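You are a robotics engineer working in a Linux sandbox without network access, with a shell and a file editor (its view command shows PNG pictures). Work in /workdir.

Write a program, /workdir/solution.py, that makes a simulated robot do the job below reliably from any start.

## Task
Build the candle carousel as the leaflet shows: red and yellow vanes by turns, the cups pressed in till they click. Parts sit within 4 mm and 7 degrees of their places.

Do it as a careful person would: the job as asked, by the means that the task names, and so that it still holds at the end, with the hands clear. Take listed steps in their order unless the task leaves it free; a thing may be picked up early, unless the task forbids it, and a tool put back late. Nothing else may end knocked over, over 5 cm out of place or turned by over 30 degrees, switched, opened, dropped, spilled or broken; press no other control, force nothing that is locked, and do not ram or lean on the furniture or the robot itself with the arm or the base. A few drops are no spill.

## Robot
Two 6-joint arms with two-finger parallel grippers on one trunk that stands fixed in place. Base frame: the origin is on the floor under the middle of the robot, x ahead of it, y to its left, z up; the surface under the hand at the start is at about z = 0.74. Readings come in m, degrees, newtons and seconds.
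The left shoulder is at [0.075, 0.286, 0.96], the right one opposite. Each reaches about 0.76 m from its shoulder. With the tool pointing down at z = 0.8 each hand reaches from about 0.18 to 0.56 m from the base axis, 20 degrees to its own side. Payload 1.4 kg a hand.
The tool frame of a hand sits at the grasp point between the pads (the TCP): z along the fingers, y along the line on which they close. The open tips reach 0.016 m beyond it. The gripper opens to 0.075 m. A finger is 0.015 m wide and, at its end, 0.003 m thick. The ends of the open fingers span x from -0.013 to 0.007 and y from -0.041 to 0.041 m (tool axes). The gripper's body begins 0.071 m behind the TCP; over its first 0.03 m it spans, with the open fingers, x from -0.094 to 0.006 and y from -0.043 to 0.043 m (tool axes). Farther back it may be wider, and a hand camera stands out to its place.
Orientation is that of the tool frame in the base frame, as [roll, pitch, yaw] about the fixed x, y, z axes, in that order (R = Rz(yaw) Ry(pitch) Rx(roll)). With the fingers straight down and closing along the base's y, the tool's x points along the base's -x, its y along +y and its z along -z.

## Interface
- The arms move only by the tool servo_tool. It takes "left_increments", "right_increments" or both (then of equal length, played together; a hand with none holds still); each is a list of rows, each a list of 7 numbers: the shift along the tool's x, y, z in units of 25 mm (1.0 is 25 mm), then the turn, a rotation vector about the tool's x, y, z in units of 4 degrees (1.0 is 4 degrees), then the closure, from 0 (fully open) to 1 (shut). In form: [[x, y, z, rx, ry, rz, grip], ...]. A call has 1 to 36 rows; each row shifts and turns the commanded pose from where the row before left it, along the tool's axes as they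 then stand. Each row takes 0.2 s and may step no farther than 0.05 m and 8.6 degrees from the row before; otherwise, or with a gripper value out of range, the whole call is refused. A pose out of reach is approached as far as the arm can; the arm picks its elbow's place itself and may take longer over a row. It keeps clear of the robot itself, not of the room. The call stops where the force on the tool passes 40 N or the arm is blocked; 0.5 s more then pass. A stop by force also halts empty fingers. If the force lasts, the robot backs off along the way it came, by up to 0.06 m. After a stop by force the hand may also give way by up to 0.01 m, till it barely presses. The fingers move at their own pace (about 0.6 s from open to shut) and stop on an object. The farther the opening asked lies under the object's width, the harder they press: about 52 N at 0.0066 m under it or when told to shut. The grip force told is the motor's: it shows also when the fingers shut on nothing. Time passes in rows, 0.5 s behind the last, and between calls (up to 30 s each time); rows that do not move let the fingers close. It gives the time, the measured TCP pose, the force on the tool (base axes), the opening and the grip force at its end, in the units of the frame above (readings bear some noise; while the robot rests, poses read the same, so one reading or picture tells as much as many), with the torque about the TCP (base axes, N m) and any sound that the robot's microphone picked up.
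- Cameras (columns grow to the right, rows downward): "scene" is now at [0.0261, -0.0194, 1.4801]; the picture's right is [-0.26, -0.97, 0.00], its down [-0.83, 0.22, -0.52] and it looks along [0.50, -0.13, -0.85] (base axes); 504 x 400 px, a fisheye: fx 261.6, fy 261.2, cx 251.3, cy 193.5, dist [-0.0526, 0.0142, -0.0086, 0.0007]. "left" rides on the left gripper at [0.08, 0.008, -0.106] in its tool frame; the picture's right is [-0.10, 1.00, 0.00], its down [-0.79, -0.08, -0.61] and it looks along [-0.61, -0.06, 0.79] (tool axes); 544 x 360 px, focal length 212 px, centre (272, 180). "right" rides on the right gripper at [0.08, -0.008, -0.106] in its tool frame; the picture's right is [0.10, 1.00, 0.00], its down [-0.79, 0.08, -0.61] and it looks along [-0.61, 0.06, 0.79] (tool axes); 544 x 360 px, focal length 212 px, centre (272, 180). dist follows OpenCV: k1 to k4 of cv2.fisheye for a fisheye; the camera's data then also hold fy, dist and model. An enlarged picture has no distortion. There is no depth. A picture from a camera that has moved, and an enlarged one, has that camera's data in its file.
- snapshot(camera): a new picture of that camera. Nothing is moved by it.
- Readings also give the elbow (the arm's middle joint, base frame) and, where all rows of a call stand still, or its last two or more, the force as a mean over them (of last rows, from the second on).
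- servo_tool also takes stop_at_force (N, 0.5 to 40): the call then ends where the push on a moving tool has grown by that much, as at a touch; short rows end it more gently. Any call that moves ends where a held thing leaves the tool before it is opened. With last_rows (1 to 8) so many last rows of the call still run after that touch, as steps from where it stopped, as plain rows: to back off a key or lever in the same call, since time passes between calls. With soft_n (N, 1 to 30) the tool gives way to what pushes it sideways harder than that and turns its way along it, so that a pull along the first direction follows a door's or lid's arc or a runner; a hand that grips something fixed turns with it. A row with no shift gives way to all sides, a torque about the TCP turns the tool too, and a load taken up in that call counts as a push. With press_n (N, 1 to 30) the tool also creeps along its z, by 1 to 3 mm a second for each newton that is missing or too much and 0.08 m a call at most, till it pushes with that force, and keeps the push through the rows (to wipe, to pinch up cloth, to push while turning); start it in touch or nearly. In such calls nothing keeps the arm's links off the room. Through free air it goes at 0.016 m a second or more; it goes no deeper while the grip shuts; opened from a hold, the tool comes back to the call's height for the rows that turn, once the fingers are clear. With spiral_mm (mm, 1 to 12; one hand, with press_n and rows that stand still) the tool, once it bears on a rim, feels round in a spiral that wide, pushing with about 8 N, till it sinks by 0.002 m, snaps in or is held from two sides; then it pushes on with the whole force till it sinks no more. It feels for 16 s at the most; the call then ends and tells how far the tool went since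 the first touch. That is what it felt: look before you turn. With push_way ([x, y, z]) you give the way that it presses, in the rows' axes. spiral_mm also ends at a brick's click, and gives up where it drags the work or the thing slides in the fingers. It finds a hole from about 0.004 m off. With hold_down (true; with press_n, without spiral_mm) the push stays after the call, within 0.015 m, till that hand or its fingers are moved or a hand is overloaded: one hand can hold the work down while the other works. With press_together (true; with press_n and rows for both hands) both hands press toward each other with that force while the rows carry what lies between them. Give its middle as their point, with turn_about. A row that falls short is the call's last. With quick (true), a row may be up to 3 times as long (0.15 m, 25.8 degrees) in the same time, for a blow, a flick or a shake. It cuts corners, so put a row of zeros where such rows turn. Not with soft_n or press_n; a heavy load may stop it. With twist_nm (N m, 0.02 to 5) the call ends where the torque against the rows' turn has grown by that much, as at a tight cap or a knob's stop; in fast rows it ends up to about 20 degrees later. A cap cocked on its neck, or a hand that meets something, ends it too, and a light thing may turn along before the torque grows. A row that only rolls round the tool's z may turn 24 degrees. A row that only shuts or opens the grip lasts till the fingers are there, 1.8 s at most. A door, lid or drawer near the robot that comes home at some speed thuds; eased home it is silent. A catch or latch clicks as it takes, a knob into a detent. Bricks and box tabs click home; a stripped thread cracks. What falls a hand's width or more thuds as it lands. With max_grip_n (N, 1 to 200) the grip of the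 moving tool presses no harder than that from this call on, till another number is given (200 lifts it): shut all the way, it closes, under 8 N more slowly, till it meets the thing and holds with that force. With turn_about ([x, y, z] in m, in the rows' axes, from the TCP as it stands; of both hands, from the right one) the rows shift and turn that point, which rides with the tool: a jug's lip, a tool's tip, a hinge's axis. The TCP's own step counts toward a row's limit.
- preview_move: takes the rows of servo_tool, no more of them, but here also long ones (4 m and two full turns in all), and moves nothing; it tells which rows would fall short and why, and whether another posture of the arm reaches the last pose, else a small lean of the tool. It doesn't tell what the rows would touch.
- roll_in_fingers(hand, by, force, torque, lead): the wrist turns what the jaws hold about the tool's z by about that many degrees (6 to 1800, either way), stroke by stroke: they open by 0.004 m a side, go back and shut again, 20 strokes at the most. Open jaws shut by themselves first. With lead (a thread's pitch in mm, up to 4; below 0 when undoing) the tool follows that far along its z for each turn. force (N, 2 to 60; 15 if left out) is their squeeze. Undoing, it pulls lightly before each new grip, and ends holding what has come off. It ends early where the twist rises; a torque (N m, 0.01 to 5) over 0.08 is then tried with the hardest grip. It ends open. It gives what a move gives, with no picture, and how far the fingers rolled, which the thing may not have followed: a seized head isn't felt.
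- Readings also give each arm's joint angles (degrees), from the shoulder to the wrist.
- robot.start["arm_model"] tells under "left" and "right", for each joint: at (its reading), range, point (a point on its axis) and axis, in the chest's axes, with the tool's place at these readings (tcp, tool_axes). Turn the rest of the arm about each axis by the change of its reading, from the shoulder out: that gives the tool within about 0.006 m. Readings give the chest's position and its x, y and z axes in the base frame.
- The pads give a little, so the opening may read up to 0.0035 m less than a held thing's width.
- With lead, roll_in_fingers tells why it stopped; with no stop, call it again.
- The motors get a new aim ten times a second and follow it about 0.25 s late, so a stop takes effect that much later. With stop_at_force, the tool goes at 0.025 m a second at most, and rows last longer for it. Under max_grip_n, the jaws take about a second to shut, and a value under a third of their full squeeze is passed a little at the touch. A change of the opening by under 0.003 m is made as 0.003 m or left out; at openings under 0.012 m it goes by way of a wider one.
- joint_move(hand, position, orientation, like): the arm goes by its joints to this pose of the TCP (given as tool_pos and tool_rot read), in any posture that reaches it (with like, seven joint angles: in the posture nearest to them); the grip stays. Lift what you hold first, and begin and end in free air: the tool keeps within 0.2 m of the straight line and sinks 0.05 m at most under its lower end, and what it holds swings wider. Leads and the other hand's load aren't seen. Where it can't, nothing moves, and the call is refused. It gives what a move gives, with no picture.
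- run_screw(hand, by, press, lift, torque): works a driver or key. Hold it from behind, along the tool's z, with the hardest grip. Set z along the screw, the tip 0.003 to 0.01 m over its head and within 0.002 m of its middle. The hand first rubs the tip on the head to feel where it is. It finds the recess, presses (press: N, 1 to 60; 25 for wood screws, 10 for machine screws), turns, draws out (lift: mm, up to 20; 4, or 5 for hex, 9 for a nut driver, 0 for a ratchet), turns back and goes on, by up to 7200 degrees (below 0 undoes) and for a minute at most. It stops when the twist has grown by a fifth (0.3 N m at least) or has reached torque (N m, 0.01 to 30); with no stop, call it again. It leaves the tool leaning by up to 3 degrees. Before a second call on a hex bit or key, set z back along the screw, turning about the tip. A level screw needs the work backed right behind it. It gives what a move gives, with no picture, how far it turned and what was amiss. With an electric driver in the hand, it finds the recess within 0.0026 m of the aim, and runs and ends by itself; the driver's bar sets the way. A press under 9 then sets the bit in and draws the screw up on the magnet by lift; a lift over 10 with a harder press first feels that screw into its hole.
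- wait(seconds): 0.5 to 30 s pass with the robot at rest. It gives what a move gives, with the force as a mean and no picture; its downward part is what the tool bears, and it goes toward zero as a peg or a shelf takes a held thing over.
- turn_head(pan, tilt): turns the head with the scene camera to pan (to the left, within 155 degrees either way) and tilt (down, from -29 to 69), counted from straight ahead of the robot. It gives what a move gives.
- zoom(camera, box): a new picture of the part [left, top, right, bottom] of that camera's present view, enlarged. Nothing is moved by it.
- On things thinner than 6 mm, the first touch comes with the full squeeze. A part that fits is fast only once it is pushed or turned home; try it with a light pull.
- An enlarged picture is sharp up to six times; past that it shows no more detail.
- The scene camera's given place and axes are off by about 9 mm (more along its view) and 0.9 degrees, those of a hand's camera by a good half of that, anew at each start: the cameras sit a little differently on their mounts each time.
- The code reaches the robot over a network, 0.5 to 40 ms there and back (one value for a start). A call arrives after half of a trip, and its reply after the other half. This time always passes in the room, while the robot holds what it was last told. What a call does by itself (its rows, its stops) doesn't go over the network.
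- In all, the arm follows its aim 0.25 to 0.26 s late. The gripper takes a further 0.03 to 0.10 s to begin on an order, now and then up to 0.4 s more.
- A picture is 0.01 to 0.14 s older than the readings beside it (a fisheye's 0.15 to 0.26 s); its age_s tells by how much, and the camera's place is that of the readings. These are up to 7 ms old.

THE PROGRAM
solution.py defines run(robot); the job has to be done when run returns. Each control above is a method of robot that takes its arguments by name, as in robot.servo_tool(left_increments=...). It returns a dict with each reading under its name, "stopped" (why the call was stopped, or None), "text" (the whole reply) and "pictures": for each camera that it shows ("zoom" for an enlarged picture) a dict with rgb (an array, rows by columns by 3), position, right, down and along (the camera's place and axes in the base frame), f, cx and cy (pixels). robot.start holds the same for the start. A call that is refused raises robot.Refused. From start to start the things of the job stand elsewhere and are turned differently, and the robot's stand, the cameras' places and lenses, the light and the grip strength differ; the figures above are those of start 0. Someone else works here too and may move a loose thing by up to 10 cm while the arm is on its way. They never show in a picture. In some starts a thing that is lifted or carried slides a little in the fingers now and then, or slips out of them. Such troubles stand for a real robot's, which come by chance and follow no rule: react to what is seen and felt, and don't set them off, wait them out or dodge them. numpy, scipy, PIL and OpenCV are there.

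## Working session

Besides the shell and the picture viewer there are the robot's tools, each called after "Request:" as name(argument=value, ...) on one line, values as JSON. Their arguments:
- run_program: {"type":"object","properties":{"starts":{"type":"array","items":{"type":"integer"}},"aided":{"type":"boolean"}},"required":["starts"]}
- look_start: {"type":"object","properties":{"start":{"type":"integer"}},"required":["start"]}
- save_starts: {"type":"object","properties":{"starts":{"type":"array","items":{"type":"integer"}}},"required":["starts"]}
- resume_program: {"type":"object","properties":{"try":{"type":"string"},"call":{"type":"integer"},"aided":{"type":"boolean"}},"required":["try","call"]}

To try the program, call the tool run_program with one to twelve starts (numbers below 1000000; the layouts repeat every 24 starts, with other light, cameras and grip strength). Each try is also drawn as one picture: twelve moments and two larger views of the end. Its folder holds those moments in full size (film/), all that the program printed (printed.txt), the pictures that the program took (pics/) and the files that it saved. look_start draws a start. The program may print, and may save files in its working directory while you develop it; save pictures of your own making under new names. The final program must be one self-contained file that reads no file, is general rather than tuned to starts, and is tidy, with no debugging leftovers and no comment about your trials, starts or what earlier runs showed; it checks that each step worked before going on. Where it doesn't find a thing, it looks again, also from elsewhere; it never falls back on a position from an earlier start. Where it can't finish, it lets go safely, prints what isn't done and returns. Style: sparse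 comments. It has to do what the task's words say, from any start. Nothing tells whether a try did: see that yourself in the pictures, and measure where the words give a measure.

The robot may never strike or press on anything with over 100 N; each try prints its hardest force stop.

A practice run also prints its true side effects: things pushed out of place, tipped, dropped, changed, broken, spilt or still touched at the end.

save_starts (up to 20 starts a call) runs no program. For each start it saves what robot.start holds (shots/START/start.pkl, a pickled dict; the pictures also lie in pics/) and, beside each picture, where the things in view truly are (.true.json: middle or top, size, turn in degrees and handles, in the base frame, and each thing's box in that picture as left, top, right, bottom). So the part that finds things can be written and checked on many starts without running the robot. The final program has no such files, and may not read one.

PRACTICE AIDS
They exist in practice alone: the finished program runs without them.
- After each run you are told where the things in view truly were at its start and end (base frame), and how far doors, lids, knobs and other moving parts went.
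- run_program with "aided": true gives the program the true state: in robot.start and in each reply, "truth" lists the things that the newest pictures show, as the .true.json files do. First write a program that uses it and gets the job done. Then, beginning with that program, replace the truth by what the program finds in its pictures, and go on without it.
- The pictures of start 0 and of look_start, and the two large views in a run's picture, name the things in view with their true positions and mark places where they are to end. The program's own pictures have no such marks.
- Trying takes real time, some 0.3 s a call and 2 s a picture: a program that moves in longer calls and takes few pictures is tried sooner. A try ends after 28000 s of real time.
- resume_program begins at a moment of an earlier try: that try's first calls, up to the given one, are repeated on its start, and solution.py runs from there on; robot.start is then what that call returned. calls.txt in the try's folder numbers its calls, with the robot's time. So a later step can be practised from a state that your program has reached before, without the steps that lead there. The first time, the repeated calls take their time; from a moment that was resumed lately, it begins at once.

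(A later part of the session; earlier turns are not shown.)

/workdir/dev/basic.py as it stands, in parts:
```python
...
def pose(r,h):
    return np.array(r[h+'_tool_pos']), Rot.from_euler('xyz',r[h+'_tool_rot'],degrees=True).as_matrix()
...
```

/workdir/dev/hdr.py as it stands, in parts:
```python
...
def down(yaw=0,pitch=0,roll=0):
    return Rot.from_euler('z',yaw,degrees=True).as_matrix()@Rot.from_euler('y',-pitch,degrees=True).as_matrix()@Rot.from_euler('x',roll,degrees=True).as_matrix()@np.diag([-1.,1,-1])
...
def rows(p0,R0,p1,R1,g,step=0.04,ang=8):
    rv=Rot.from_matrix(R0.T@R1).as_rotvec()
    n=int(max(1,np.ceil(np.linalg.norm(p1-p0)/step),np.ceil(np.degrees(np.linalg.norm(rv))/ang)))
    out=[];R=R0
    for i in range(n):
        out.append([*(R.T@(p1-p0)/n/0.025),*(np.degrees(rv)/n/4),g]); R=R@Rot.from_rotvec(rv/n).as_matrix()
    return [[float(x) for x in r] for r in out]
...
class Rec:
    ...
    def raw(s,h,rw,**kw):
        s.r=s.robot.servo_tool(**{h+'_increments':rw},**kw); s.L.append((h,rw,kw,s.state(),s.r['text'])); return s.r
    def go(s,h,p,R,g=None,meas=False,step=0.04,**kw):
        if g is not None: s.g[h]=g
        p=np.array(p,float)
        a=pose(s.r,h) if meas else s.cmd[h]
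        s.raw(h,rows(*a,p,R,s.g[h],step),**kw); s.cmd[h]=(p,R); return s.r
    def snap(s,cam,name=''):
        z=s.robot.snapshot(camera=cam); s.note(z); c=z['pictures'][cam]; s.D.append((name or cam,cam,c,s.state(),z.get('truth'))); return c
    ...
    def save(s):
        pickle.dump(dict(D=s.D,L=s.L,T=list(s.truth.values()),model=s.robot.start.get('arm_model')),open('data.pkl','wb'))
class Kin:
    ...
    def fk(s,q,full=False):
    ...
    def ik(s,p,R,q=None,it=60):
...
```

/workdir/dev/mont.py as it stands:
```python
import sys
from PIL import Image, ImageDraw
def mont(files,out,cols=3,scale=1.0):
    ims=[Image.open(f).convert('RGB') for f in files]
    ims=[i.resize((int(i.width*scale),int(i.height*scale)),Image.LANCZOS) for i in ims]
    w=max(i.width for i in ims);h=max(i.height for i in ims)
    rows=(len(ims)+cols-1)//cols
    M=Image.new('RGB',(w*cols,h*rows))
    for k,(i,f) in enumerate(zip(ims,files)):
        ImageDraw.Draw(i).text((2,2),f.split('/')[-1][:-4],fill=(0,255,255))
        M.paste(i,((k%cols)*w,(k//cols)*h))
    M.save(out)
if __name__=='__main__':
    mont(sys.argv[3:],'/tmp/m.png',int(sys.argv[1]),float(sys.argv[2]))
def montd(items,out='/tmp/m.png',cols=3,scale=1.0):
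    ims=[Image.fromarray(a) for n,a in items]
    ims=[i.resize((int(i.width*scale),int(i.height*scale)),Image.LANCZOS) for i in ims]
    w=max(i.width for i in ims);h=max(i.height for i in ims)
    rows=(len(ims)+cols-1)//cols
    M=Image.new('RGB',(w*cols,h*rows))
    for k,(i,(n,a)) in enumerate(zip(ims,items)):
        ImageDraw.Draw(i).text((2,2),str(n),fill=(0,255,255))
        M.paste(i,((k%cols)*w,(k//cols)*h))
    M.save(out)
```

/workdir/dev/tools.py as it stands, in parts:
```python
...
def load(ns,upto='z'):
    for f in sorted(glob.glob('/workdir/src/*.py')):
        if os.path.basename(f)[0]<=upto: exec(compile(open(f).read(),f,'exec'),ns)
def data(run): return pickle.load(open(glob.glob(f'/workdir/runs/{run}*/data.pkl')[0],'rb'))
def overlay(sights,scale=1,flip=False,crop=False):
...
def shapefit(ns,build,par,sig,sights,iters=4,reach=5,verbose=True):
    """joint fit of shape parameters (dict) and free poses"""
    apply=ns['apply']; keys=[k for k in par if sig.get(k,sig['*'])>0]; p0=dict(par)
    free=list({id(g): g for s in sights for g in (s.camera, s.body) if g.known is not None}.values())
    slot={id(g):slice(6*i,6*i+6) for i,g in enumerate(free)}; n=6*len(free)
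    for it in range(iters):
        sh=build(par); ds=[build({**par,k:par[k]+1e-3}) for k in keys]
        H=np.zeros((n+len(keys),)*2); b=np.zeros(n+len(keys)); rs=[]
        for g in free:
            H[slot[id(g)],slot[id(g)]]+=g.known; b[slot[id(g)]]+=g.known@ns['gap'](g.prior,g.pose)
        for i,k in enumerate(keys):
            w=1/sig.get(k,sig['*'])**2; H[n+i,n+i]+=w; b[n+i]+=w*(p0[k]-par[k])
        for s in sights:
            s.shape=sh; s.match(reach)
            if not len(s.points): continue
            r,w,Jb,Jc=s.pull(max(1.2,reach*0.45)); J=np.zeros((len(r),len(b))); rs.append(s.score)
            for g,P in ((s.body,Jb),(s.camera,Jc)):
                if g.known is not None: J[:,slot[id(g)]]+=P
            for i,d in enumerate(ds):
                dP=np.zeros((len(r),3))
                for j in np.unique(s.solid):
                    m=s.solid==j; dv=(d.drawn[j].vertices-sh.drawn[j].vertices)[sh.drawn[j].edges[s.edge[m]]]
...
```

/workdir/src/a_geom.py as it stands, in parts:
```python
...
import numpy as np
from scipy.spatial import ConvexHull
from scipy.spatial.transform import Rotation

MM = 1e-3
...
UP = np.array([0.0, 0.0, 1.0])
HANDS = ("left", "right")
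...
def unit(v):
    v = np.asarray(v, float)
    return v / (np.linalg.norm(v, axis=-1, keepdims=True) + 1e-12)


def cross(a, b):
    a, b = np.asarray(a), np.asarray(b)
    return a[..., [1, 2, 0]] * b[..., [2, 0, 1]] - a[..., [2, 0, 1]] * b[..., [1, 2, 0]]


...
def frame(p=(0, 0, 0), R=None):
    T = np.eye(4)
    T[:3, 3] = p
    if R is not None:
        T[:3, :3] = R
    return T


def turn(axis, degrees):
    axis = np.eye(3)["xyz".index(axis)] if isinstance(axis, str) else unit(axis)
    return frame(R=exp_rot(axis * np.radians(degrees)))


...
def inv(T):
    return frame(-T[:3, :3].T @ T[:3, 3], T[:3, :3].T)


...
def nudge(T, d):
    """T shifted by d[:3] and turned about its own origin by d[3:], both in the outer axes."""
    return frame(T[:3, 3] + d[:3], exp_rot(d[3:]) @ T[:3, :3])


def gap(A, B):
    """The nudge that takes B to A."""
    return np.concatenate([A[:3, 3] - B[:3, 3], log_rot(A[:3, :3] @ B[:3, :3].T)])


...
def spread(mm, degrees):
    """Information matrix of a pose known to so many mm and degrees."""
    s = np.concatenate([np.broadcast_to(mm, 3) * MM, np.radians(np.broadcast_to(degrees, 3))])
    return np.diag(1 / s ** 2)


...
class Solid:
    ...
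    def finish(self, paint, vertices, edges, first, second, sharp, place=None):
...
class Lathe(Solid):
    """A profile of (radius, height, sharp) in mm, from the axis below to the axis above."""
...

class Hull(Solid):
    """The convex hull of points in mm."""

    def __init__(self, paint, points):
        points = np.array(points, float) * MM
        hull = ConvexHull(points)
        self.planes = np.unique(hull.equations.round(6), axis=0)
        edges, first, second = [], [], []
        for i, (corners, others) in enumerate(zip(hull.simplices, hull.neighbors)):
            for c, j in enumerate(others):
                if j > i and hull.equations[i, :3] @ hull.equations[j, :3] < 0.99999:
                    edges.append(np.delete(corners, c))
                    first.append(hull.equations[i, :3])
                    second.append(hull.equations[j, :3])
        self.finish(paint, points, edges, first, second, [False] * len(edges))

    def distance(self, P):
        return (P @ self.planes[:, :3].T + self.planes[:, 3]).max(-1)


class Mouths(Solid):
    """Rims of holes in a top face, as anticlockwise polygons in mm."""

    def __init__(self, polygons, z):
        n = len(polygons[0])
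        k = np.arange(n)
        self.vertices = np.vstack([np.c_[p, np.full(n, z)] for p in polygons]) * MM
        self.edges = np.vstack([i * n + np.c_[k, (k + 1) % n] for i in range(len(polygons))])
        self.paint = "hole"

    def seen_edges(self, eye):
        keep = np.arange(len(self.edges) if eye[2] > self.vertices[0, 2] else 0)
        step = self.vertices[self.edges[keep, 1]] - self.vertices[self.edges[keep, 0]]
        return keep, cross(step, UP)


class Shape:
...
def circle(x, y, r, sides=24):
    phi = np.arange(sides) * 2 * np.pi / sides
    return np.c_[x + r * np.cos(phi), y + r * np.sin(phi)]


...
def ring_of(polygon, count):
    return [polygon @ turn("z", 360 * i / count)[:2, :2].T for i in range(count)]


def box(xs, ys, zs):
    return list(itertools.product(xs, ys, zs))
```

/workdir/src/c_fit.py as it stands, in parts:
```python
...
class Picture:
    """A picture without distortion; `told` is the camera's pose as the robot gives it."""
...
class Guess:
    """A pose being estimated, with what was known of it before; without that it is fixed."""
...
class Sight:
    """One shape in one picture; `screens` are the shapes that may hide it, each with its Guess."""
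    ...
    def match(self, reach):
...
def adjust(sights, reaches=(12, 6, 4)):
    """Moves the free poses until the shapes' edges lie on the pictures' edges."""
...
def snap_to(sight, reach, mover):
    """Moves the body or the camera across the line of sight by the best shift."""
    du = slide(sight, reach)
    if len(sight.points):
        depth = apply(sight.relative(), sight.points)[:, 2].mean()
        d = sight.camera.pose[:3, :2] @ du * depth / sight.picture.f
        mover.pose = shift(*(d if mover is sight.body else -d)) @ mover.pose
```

View /tmp/m.png

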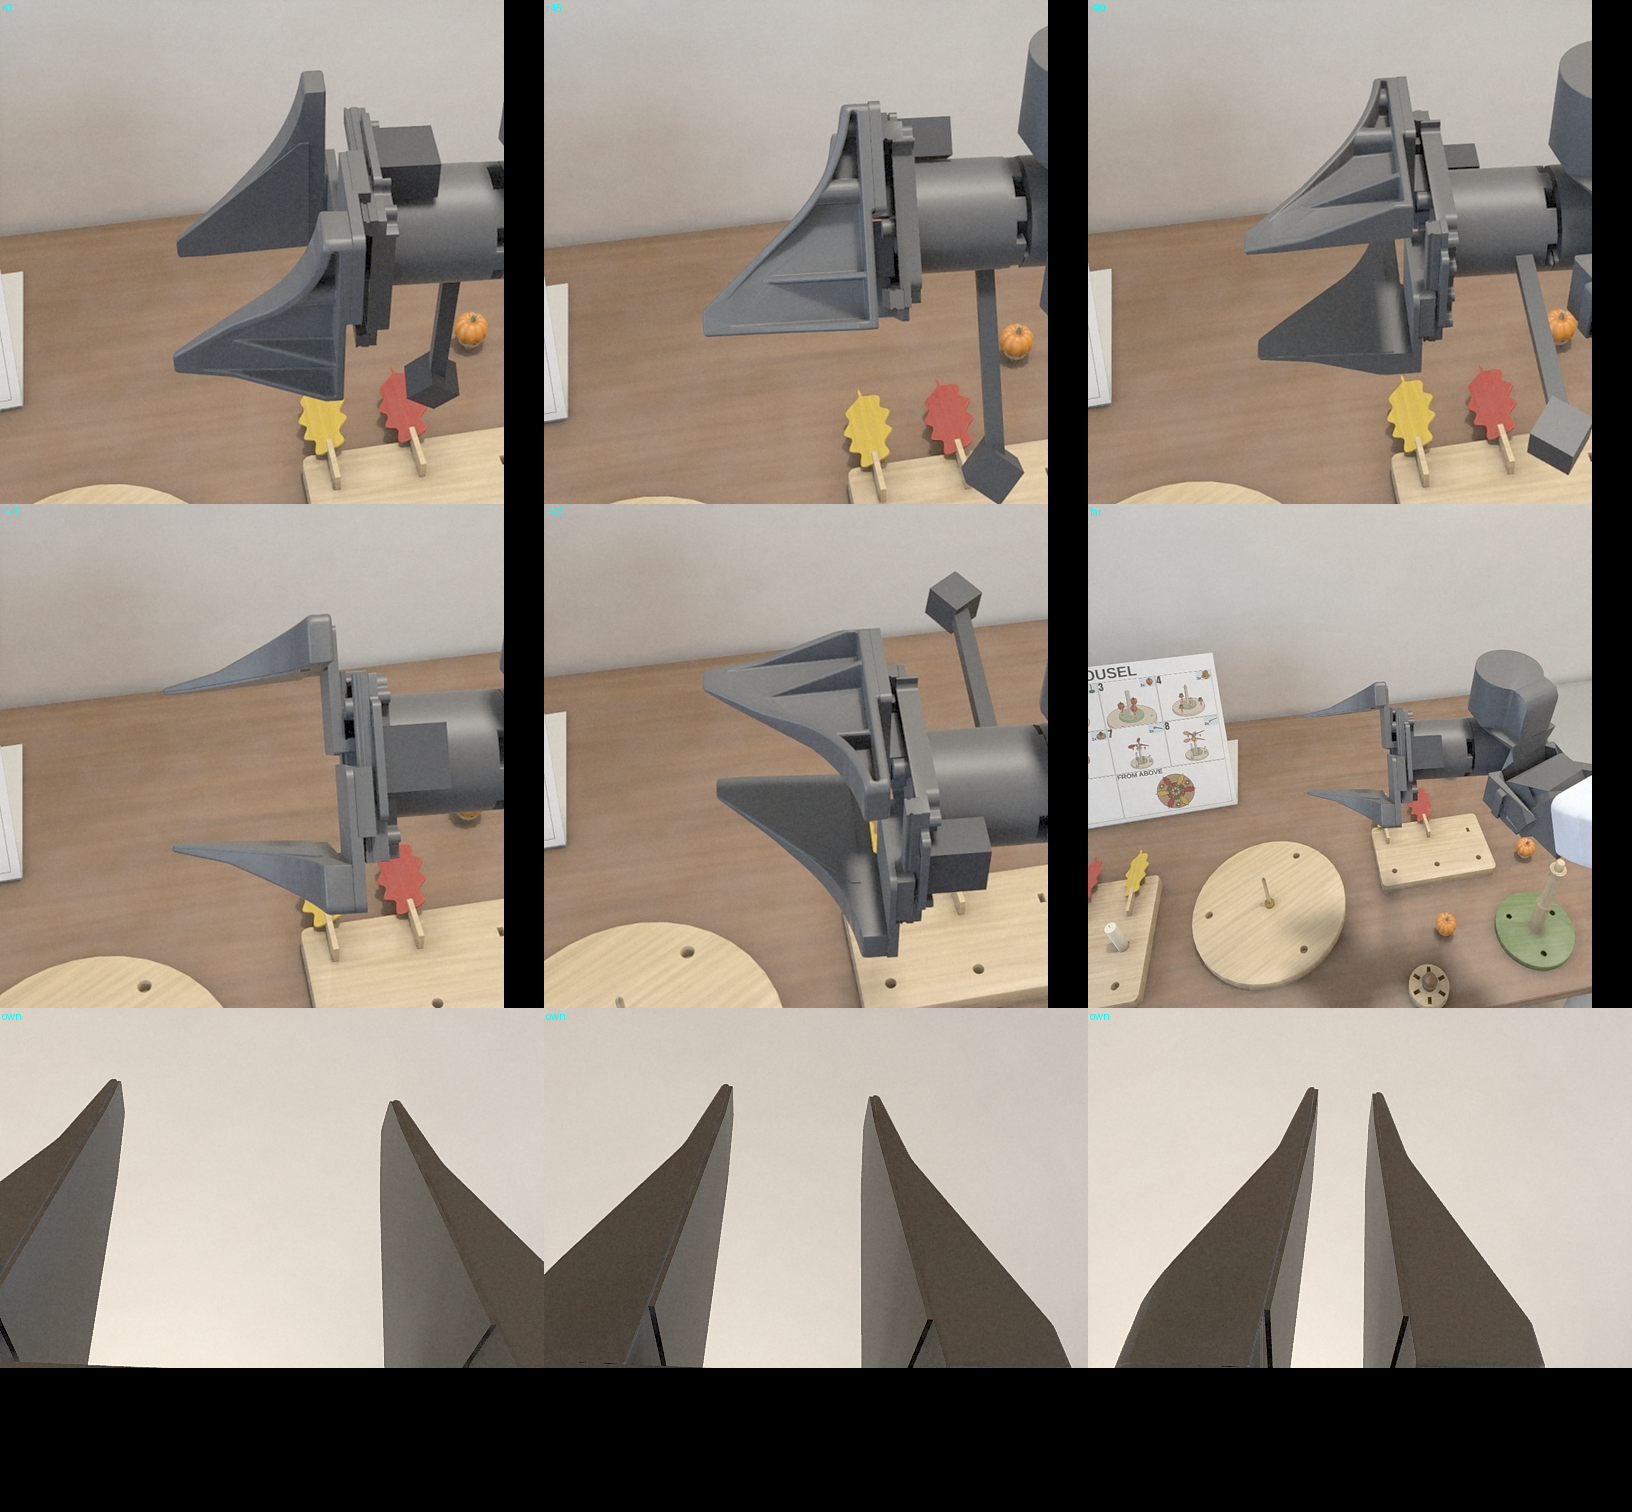

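```bash
cd /workdir; python3 - <<'EOF'
import re
s=open('src/a_geom.py').read()
a=s.index('class Hull(Solid)'); b=s.index('class Mouths')
s=s[:a]+'''class Finger(Solid):
    """Sections of (z, front x, back x, thickness) in mm from root to tip; the inner face lies at y = side * inner."""

    def __init__(self, sections, inner, side):
        self.sections, self.inner, self.side = np.array(sections, float) * MM, inner, side
        rings = np.array([[(xf, inner, z), (xf, inner + t, z), (xb, inner + t, z), (xb, inner, z)]
                          for z, xf, xb, t in self.sections])
        faces = unit(cross(np.roll(rings, -1, 1)[:-1] - rings[:-1], rings[1:] - rings[:-1]))
        faces = np.concatenate([faces, np.tile(UP, (1, 4, 1))])
        edges, first, second = [], [], []
        for i, k in itertools.product(range(len(rings) - 1), range(4)):
            edges += [(4 * i + k, 4 * i + 4 + k), (4 * i + 4 + k, 4 * i + 4 + (k + 1) % 4)]
            first += [faces[i, k]] * 2
            second += [faces[i, k - 1], faces[i + 1, k]]
        flip = np.array([1, side, 1])
        self.finish("hand", rings.reshape(-1, 3) * flip, edges, first * flip, second * flip, [False] * len(edges))

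    def distance(self, P):
        x, y, z = P[..., 0], P[..., 1] * self.side - self.inner, P[..., 2]
        front, back, thick = (np.interp(z, self.sections[:, 0], self.sections[:, i]) for i in (1, 2, 3))
        d = np.array([np.maximum(x - front, 0.7 * (back - x)), np.maximum(-y, 0.93 * (y - thick)),
                      np.maximum(z - self.sections[-1, 0], self.sections[0, 0] - z)])
        return np.sqrt((np.maximum(d, 0) ** 2).sum(0)) + np.minimum(d.max(0), 0)


'''+s[b:]
s=s.replace("from scipy.spatial import ConvexHull\n","").replace('''

def box(xs, ys, zs):
    return list(itertools.product(xs, ys, zs))
''','')
open('src/a_geom.py','w').write(s)
s=open('dev/tools.py').read()
s=s.replace("sh=build(par); ds=[build({**par,k:par[k]+1e-3}) for k in keys]","SH={key:(bld(par,key),[bld({**par,k:par[k]+1e-3},key) for k in keys]) for key in {getattr(s,'key',None) for s in sights}}")
s=s.replace("s.shape=sh; s.match(reach)","sh,ds=SH[getattr(s,'key',None)]; s.shape=sh; s.match(reach)")
s=s.replace("    sh=build(par)\n    for s in sights: s.shape=sh\n","    for s in sights: s.shape=bld(par,getattr(s,'key',None))\n")
s=s.replace("    apply=ns['apply'];","    bld=lambda p,key: build(p) if key is None else build(p,key)\n    apply=ns['apply'];")
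open('dev/tools.py','w').write(s)
EOF
cat > src/b_parts.py <<'EOF'


def plausible(paint, inner, outer, rim):
    if paint == "hole":
        return (inner.sum(-1) < outer.sum(-1)) * 1.0
    if paint == "hand":
        return np.where(inner.sum(-1) < outer.sum(-1), 1.0, 0.3)
    return np.ones(inner.shape[:2])
EOF
cat > dev/fit_finger.py <<'EOF'
from tools import *
load(globals())
from basic import pose
def build(p,op):
    sec=[(-57,p['f0'],-80,p['t0']),(p['z1'],p['f1'],p['b1'],p['t1']),(p['z2'],p['f2'],p['b2'],p['t2']),(p['z3'],p['f3'],p['b3'],p['t3'])]
    return Shape([Finger(sec,op/2+p['o']*MM,s) for s in (1,-1)])
par=dict(f0=6,t0=25,z1=-42,f1=6,b1=-61,t1=21,z2=-3,f2=6,b2=-23,t2=6,z3=16,f3=6,b3=-3.5,t3=2,o=0)
SS=[]
def own(c,state,h,g=None,reach=24):
    pic=Picture(c); T=frame(*pose(state,h)); g=g or Guess(inv(T)@pic.told,spread(4.5,0.4))
    s=Sight(pic,g,build(par,state[h+'_opening']),Guess(np.eye(4))); s.key=state[h+'_opening']; s.name=h; SS.append(s)
    if reach: snap_to(s,reach,g); adjust([s],(16,10,6,4))
    return g
for st in range(12):
    d=pickle.load(open(f'shots/{st}/start.pkl','rb'))
    for h in HANDS: own(d['pictures'][h],d,h)
d=data('010'); g=None
for n,cam,c,state,tr in d['D']:
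    if n=='own': g=own(c,state,'right',g,0 if g else 50)
    elif n[0]=='r':
        pic=Picture(c); b=Guess(frame(*pose(state,'right')),spread(20,3)); s=Sight(pic,Guess(pic.told),build(par,0.075),b); s.key=0.075; s.name=n
        snap_to(s,50,b); adjust([s],(16,10,6,4)); SS.append(s)
print(np.array([s.score for s in SS]))
for r in (10,8,6,4,4): par=shapefit(globals(),build,par,{'*':4,'z3':0.01,'o':0.5},SS,reach=r)
E=np.array([gap(s.camera.pose,s.camera.prior) for s in SS[:24]]); print(E[:,:3].mean(0)*1000,E[:,:3].std(0)*1000,np.degrees(E[:,3:]).mean(0),np.degrees(E[:,3:]).std(0))
print(SS[0].camera.prior,SS[1].camera.prior)
montd([(s.name,overlay([s])) for s in [SS[i] for i in (0,25,27,1,29,31)]],cols=3)
EOF
python3 dev/fit_finger.py
```

```text
[0.63 0.62 0.63 0.61 0.6  0.6  0.64 0.62 0.61 0.66 0.6  0.61 0.63 0.64 0.61 0.62 0.6  0.62 0.61 0.59 0.6  0.6  0.61 0.61 0.65 0.8  0.71 0.58 0.66 0.5  0.   0.   0.  ]
score 0.75 f0=-0.90(0.53) t0=22.17(0.18) z1=-51.06(0.27) f1=-0.59(0.48) b1=-67.38(0.55) t1=21.06(0.13) z2=-12.51(0.35) f2=-1.53(0.52) b2=-37.46(0.58) t2=6.10(0.11) z3=16.00(0.01) f3=-2.64(0.54) b3=-17.32(0.55) t3=1.73(0.09) o=0.52(0.03)
score 0.77 f0=-3.40(0.48) t0=22.08(0.18) z1=-51.13(0.26) f1=-2.91(0.44) b1=-69.00(0.50) t1=20.66(0.13) z2=-13.41(0.31) f2=-4.01(0.47) b2=-40.98(0.52) t2=6.14(0.10) z3=16.01(0.01) f3=-5.42(0.50) b3=-20.24(0.50) t3=1.77(0.08) o=0.64(0.03)
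score 0.78 f0=-3.32(0.41) t0=21.63(0.15) z1=-49.94(0.27) f1=-3.36(0.37) b1=-68.14(0.43) t1=20.05(0.12) z2=-13.82(0.27) f2=-4.66(0.41) b2=-41.72(0.45) t2=6.27(0.09) z3=16.01(0.01) f3=-6.19(0.43) b3=-20.71(0.44) t3=1.90(0.07) o=0.64(0.02)
score 0.79 f0=-1.25(0.35) t0=21.68(0.13) z1=-46.26(0.24) f1=-1.93(0.32) b1=-62.54(0.38) t1=19.20(0.11) z2=-13.65(0.23) f2=-3.11(0.35) b2=-39.25(0.39) t2=6.52(0.07) z3=16.01(0.01) f3=-4.59(0.39) b3=-18.41(0.39) t3=2.12(0.06) o=0.48(0.02)
score 0.79 f0=-0.85(0.32) t0=21.72(0.13) z1=-45.00(0.24) f1=-1.67(0.30) b1=-61.07(0.37) t1=18.80(0.11) z2=-13.61(0.24) f2=-2.74(0.34) b2=-38.90(0.37) t2=6.51(0.07) z3=16.01(0.01) f3=-4.20(0.37) b3=-17.92(0.37) t3=2.13(0.06) o=0.47(0.02)
[-11.29   0.82   1.85] [4.9  2.72 5.7 ] [-0.01 -0.02  0.01] [0.28 0.35 0.37]
[[-0.1  -0.79 -0.61  0.08]
 [ 1.   -0.08 -0.06  0.01]
 [-0.   -0.61  0.79 -0.11]
 [ 0.    0.    0.    1.  ]] [[ 0.1  -0.79 -0.61  0.08]
 [ 1.    0.08  0.06 -0.01]
 [-0.   -0.61  0.79 -0.11]
 [ 0.    0.    0.    1.  ]]
```

View /tmp/m.png

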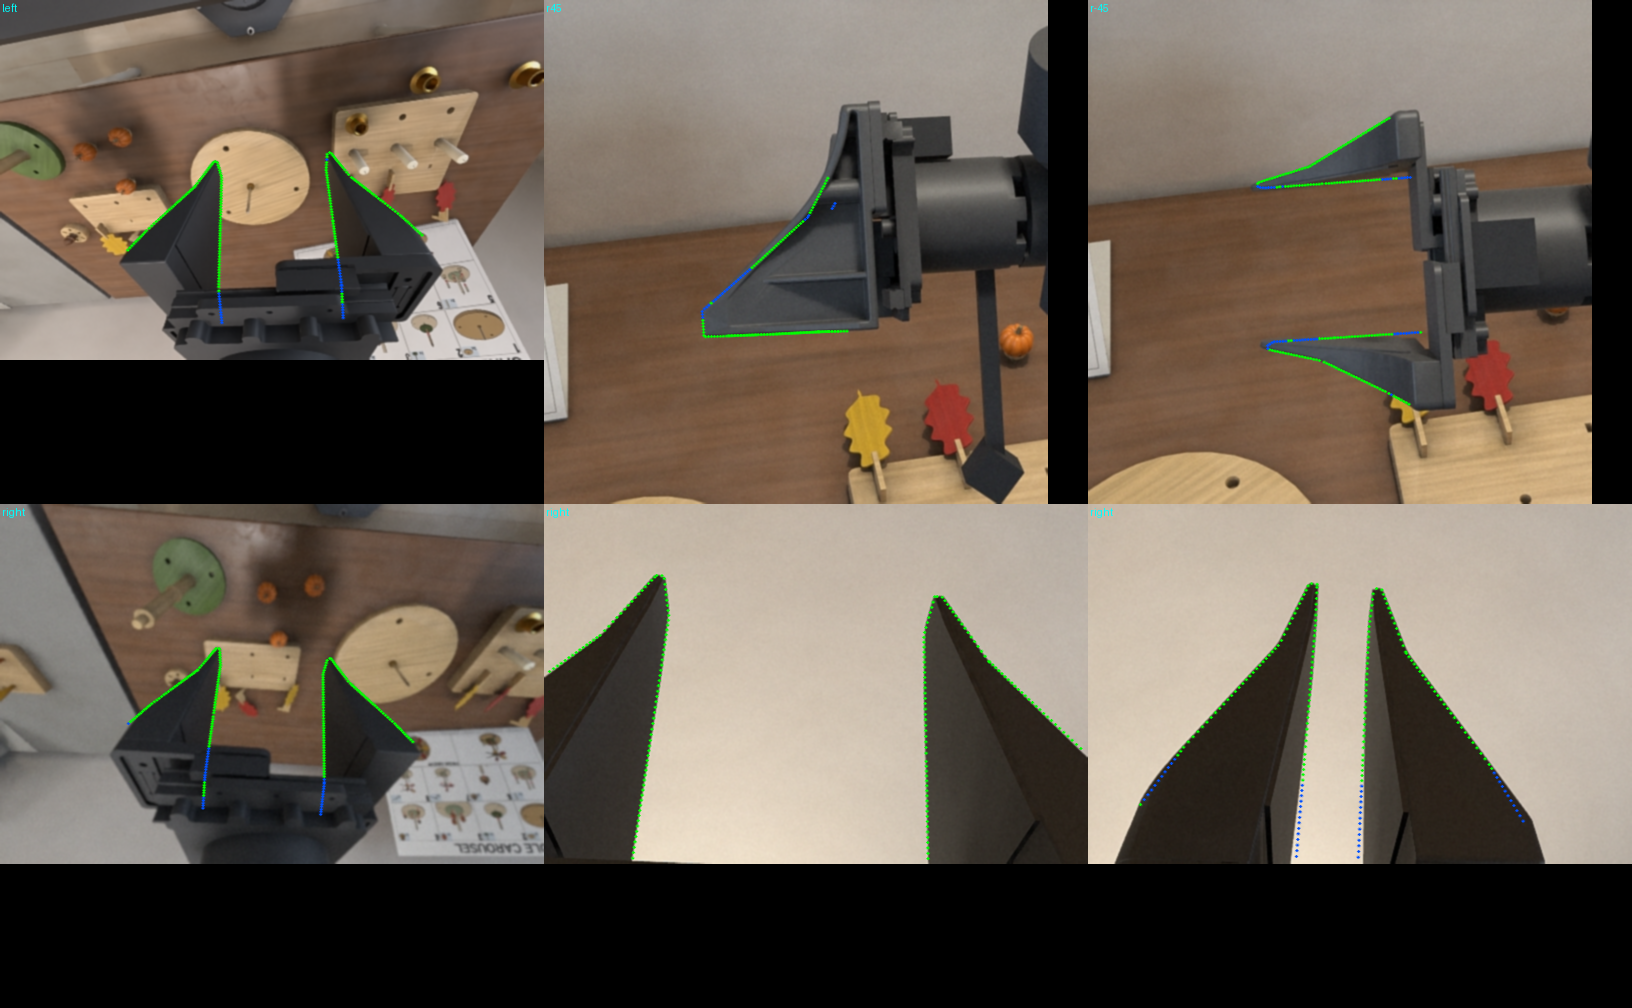

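```bash
cd /workdir; python3 - <<'EOF'
s=open('dev/fit_finger.py').read()
s=s.replace("sec=[(-57,p['f0'],-80,p['t0']),(p['z1']","sec=[(p['z1']")
s=s.replace("par=dict(f0=6,t0=25,z1=-42,f1=6,b1=-61,t1=21,z2=-3,f2=6,b2=-23,t2=6,z3=16,f3=6,b3=-3.5,t3=2,o=0)","par=dict(z1=-30,f1=7,b1=-48,t1=13,z2=-13,f2=6.5,b2=-31,t2=6.4,z3=16,f3=6,b3=-6,t3=2.1,o=0.4)")
s=s.replace("{'*':4,'z3':0.01,'o':0.5}","{'*':4,'z3':0,'z1':0,'o':0.5}")
s=s.replace("montd(","print(np.sqrt(np.diag(SS[0].camera.covariance))[:3]*1000)\nmontd(").replace("(0,25,27,1,29,31)","(25,27,29)")
open('dev/fit_finger.py','w').write(s)
EOF
python3 dev/fit_finger.py | head -9
```

```text
[0.85 0.86 0.86 0.88 0.86 0.88 0.87 0.88 0.87 0.91 0.86 0.88 0.85 0.89 0.87 0.86 0.86 0.87 0.87 0.87 0.85 0.88 0.87 0.88 0.83 0.42 0.8  0.76 0.71 0.75 0.   0.   0.  ]
score 0.86 f1=8.59(0.81) b1=-39.72(0.81) t1=13.00(0.19) z2=-13.40(0.36) f2=8.38(0.80) b2=-28.06(0.84) t2=6.19(0.10) f3=6.68(0.80) b3=-6.61(0.81) t3=1.91(0.07) o=0.42(0.03)
score 0.88 f1=9.04(0.80) b1=-38.68(0.80) t1=13.09(0.16) z2=-13.52(0.32) f2=8.95(0.80) b2=-27.37(0.83) t2=6.28(0.09) f3=7.18(0.80) b3=-5.90(0.81) t3=2.08(0.06) o=0.37(0.02)
score 0.89 f1=9.17(0.80) b1=-38.08(0.80) t1=13.04(0.14) z2=-13.61(0.28) f2=9.03(0.80) b2=-27.26(0.82) t2=6.36(0.08) f3=7.29(0.80) b3=-5.57(0.80) t3=2.15(0.05) o=0.33(0.02)
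score 0.89 f1=9.34(0.80) b1=-37.82(0.79) t1=12.85(0.13) z2=-13.82(0.25) f2=9.05(0.80) b2=-27.21(0.81) t2=6.38(0.07) f3=7.15(0.80) b3=-5.56(0.80) t3=2.30(0.05) o=0.31(0.02)
score 0.90 f1=9.34(0.80) b1=-37.82(0.79) t1=12.89(0.13) z2=-13.94(0.24) f2=9.10(0.80) b2=-27.25(0.81) t2=6.39(0.07) f3=7.18(0.80) b3=-5.57(0.80) t3=2.29(0.05) o=0.31(0.02)
[0.17 0.72 1.56] [4.85 2.69 5.67] [-0.04  0.01 -0.02] [0.27 0.27 0.19]
[[-0.1  -0.79 -0.61  0.08]
 [ 1.   -0.08 -0.06  0.01]
```

```bash
cd /workdir; cat dev/hdr.py > solution.py; cat >> solution.py <<'EOF'
def run(robot):
    s=Rec(robot); h='right'; K=Kin(robot.start['arm_model'][h]); rng=np.random.default_rng(1)
    s.go('left',[0.2,0.55,1.0],down(60,10))
    s.go(h,[0.42,-0.1,0.98],down(35,35))
    P=np.array([0.45,-0.02,0.88]); R=down(35,30)
    s.go(h,P,R); q0,_=K.ik(P,R,[0,30,90,60,90,0]); out=[]
    def qread(): return K.ik(*pose(s.r,h),q0)[0]
    def path(qs):
        rw=[]
        for q in qs:
            p,Rr=K.fk(q); rw+=rows(*s.cmd[h],p,Rr,0,0.05,8.5); s.cmd[h]=(p,Rr)
        s.raw(h,rw)
    def note(tag,qc): out.append((tag,qc.copy(),qread(),s.r[h+'_contact_force'],s.r['time_s']))
    # hysteresis loops, all joints at once
    for v in list(np.arange(0,1.6,.15))+list(np.arange(1.5,-1.6,-.15))+list(np.arange(-1.5,0.1,.15)):
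        qc=q0+v*np.array([1,1,-1,1,1,1]); path([qc]); note('loop',qc)
    for name,amp,seq in (('d1',1.0,[1,-.85,.7,-.55,.4,-.25,.1,0]),('d2',0.8,[1,1,-.8,-.8,.6,.6,-.4,-.4,.2,.2,0]),('d3',1.5,[1,-.9,.8,-.7,.6,-.5,.4,-.3,.2,-.1,0]),('none',0,[0]),('side',1.0,[1,1,.5,0])):
        for i in range(8):
            qc=q0+rng.uniform(-.5,.5,6)
            path([qc+amp*v*np.array([.7,.7,-1,1.2,1.2,1.2]) for v in seq]); note(name,qc)
            if name in('d2','none'): s.snap(h,name)
    pickle.dump(out,open('out.pkl','wb')); s.save()
EOF
```

```text
(no output)
```

Request:
run_program(starts=[0], aided=true)

```text
start 0: the program ran to its end; ended at 116 s after 102 calls; force stops 0; side effects: none; picture: runs/011_start0/film.png
truly, at the start (base frame, m): carousel base middle [0.453, 0.001, 0.789], turned -74.0 degrees; carousel turntable middle [0.32, -0.41, 0.836], turned 138.0 degrees; peg pumpkin middle [0.412, -0.248, 0.765], turned -86.0 degrees; slim candle middle [0.402, 0.355, 0.787], turned -90.0 degrees; peg pumpkin middle [0.326, -0.275, 0.765], turned -177.0 degrees; slim candle middle [0.402, 0.28, 0.787], turned -90.0 degrees; peg pumpkin middle [0.308, -0.197, 0.765], turned 26.0 degrees; slim candle middle [0.402, 0.205, 0.787], turned -90.0 degrees; fan hub middle [0.548, -0.479, 0.764], turned -73.0 degrees; red leaf vane middle [0.57, 0.422, 0.747], turned -168.0 degrees; yellow leaf vane middle [0.508, 0.205, 0.767], turned 0.0 degrees; red leaf vane middle [0.508, 0.28, 0.767], turned 0.0 degrees; yellow leaf vane middle [0.58, -0.21, 0.757], turned 179.0 degrees; red leaf vane middle [0.623, -0.311, 0.747], turned 23.0 degrees; yellow leaf vane middle [0.569, -0.375, 0.766], turned 0.0 degrees; candle cup middle [0.309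, 0.453, 0.757], turned -99.0 degrees
truly, at the end (base frame, m): carousel base middle [0.453, 0.001, 0.789], turned -74.0 degrees; carousel turntable middle [0.32, -0.41, 0.836], turned 138.0 degrees; peg pumpkin middle [0.412, -0.248, 0.765], turned -86.0 degrees; slim candle middle [0.402, 0.355, 0.787], turned -90.0 degrees; peg pumpkin middle [0.326, -0.275, 0.765], turned -177.0 degrees; slim candle middle [0.402, 0.28, 0.787], turned -90.0 degrees; peg pumpkin middle [0.308, -0.197, 0.765], turned 26.0 degrees; slim candle middle [0.402, 0.205, 0.787], turned -90.0 degrees; fan hub middle [0.548, -0.479, 0.764], turned -73.0 degrees; red leaf vane middle [0.57, 0.422, 0.747], turned -168.0 degrees; yellow leaf vane middle [0.508, 0.205, 0.767], turned 0.0 degrees; red leaf vane middle [0.508, 0.28, 0.767], turned 0.0 degrees; yellow leaf vane middle [0.58, -0.21, 0.757], turned 179.0 degrees; red leaf vane middle [0.623, -0.311, 0.747], turned 23.0 degrees; yellow leaf vane middle [0.569, -0.375, 0.766], turned 0.0 degrees; candle cup middle [0.309, 0.453, 0.757], turned -99.0 degrees
```

```bash
cd /workdir; cat > /tmp/a.py <<'EOF'
import sys; sys.path.insert(0,'dev')
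from tools import *
load(globals())
from kin import Kin
from basic import pose
d=data('011'); out=pickle.load(open('runs/011_start0/out.pkl','rb')); K=Kin(d['model']['right'])
q0=out[0][1]
for o in [o for o in out if o[0]=='loop'][8:40:2]: print((o[1]-q0)[0].round(2),o[2]-o[1],o[3])
for n in ('d1','d2','d3','none','side'):
    E=np.array([o[2]-o[1] for o in out if o[0]==n]); P=np.array([K.fk(o[2])[0]-K.fk(o[1])[0] for o in out if o[0]==n])*1000
    print(n,E.mean(0),E.std(0),P.mean(0),P.std(0))
sh=Shape([Lathe('wood',[(0,0,0),(122,0,0),(122,17,1),(0,17,0)]),Lathe('metal',[(0,17,0),(8.15,17,1),(8.15,20.4,1),(2.8,20.4,0),(2.8,88,0),(.8,95,0),(0,95,0)],24)],[Mouths(ring_of(circle(96.1,0,5.5),3),17)])
body=Guess(frame([.453,.001,.74])@turn('z',-44)); last=None; E=[]
for n,cam,c,state,tr in d['D']:
    pic=Picture(c); g=Guess(pic.told if last is None else nudge(pic.told,last),spread(20,4)); s=Sight(pic,g,sh,body,count=400)
    if last is None: snap_to(s,32,g); adjust([s],(16,10,6,4))
    adjust([s],(6,4,3,3)); last=gap(g.pose,pic.told); M=inv(frame(*pose(state,'right')))@pic.told
    e=gap(g.pose@inv(M),pic.told@inv(M)); print(n,e[:3]*1000,np.degrees(e[3:]),state['right_joint angles'][0],round(s.score,2))
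EOF
python3 /tmp/a.py
```

```text
1.2 [-0.27 -0.54  0.16 -0.   -0.71 -0.3 ] [-0.9, 0.0, -0.2]
1.5 [-0.14 -0.44  0.01  0.26 -0.32 -0.21] [0.0, -0.7, 0.1]
1.35 [ 0.   -0.21 -0.21  0.3  -0.16 -0.07] [-1.5, -1.2, 0.0]
1.05 [ 0.13  0.12 -0.57  0.53  0.1   0.16] [-0.4, -0.3, 0.2]
0.75 [ 0.29  0.41 -0.53  0.3   0.29  0.43] [0.7, 0.4, 0.1]
0.45 [ 0.16  0.71 -0.72  0.67  0.08  0.17] [0.5, 0.8, 0.4]
0.15 [ 0.34  0.9  -0.65  0.61  0.42  0.37] [1.3, 1.2, 0.7]
-0.15 [ 0.27  0.87 -0.28  0.26  0.35  0.17] [0.0, 1.0, -0.3]
-0.45 [ 0.18  0.81 -0.3   0.33  0.46  0.3 ] [1.2, 1.3, 0.5]
-0.75 [ 0.37  0.79 -0.14  0.3   0.56  0.25] [0.8, 0.4, 0.2]
-1.05 [ 0.37  0.93 -0.42  0.44  0.51  0.11] [0.6, 0.5, -0.2]
-1.35 [ 0.5   1.28 -0.8   0.77  0.83  0.44] [0.6, 0.2, 0.3]
-1.5 [ 0.24  0.93 -0.32  0.19  0.21  0.15] [1.7, 0.8, 0.5]
-1.2 [ 0.12  0.65 -0.04 -0.1   0.05 -0.08] [1.1, 0.7, -0.1]
-0.9 [-0.07  0.37  0.09  0.15 -0.24 -0.37] [-0.7, 0.2, 0.4]
-0.6 [-0.07  0.07  0.2   0.23 -0.29 -0.07] [-1.7, -0.6, 0.0]
d1 [ 0.04 -0.03  0.15  0.06 -0.01  0.01] [0.05 0.2  0.14 0.2  0.08 0.11] [-1.04 -0.25 -0.66] [0.7  0.52 1.84]
d2 [ 0.09  0.08  0.26 -0.04  0.03  0.15] [0.05 0.28 0.2  0.27 0.1  0.08] [-1.56 -0.13 -2.01] [0.83 0.85 2.26]
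d3 [ 0.09 -0.03  0.3  -0.11 -0.03  0.1 ] [0.07 0.21 0.15 0.24 0.12 0.13] [-1.42  0.1  -1.28] [0.62 0.56 1.19]
none [ 0.09  0.12 -0.05 -0.   -0.16  0.08] [0.16 0.21 0.24 0.22 0.21 0.24] [-0.65  1.06 -0.74] [1.4  1.37 2.27]
side [ 0.24  0.18 -0.1   0.18  0.36  0.41] [0.07 0.27 0.19 0.24 0.15 0.1 ] [-1.13  0.83 -1.15] [0.51 0.5  2.48]
d2 [-7.21 -0.83  8.97] [ 0.04 -2.01 -2.32] 35.5 0.88
d2 [-7.01 -0.54  8.94] [-0.02 -1.93 -2.38] 35.5 0.89
d2 [-7.   -1.54  8.77] [ 0.05 -2.05 -2.4 ] 35.6 0.88
d2 [-7.49 -0.57  8.93] [ 0.02 -2.02 -2.35] 35.5 0.9
d2 [-7.49 -0.69  9.27] [ 0.15 -2.03 -2.4 ] 36.2 0.88
d2 [-7.83 -1.29  9.19] [ 0.22 -2.17 -2.35] 36.3 0.89
d2 [-8.16 -0.71  8.79] [ 0.07 -2.05 -2.28] 36.1 0.89
d2 [-7.73 -1.14  8.98] [ 0.1 -2.1 -2.3] 36.1 0.88
none [-7.68  0.07  9.45] [ 0.05 -1.96 -2.36] 35.9 0.88
none [-6.43 -2.    9.12] [ 0.16 -2.22 -2.38] 36.2 0.88
none [-8.06  0.29  8.89] [-0.05 -1.97 -2.27] 35.7 0.89
none [-7.58 -0.9   9.22] [ 0.11 -2.14 -2.33] 35.9 0.89
none [-8.81  0.46  9.32] [ 0.15 -2.12 -2.23] 35.6 0.89
none [-7.81 -1.37  8.65] [ 0.22 -2.02 -2.33] 35.8 0.88
none [-6.08 -2.03  8.96] [-0.08 -2.05 -2.72] 36.0 0.89
none [-6.86 -1.85  8.84] [ 0.01 -2.05 -2.51] 36.0 0.89
```

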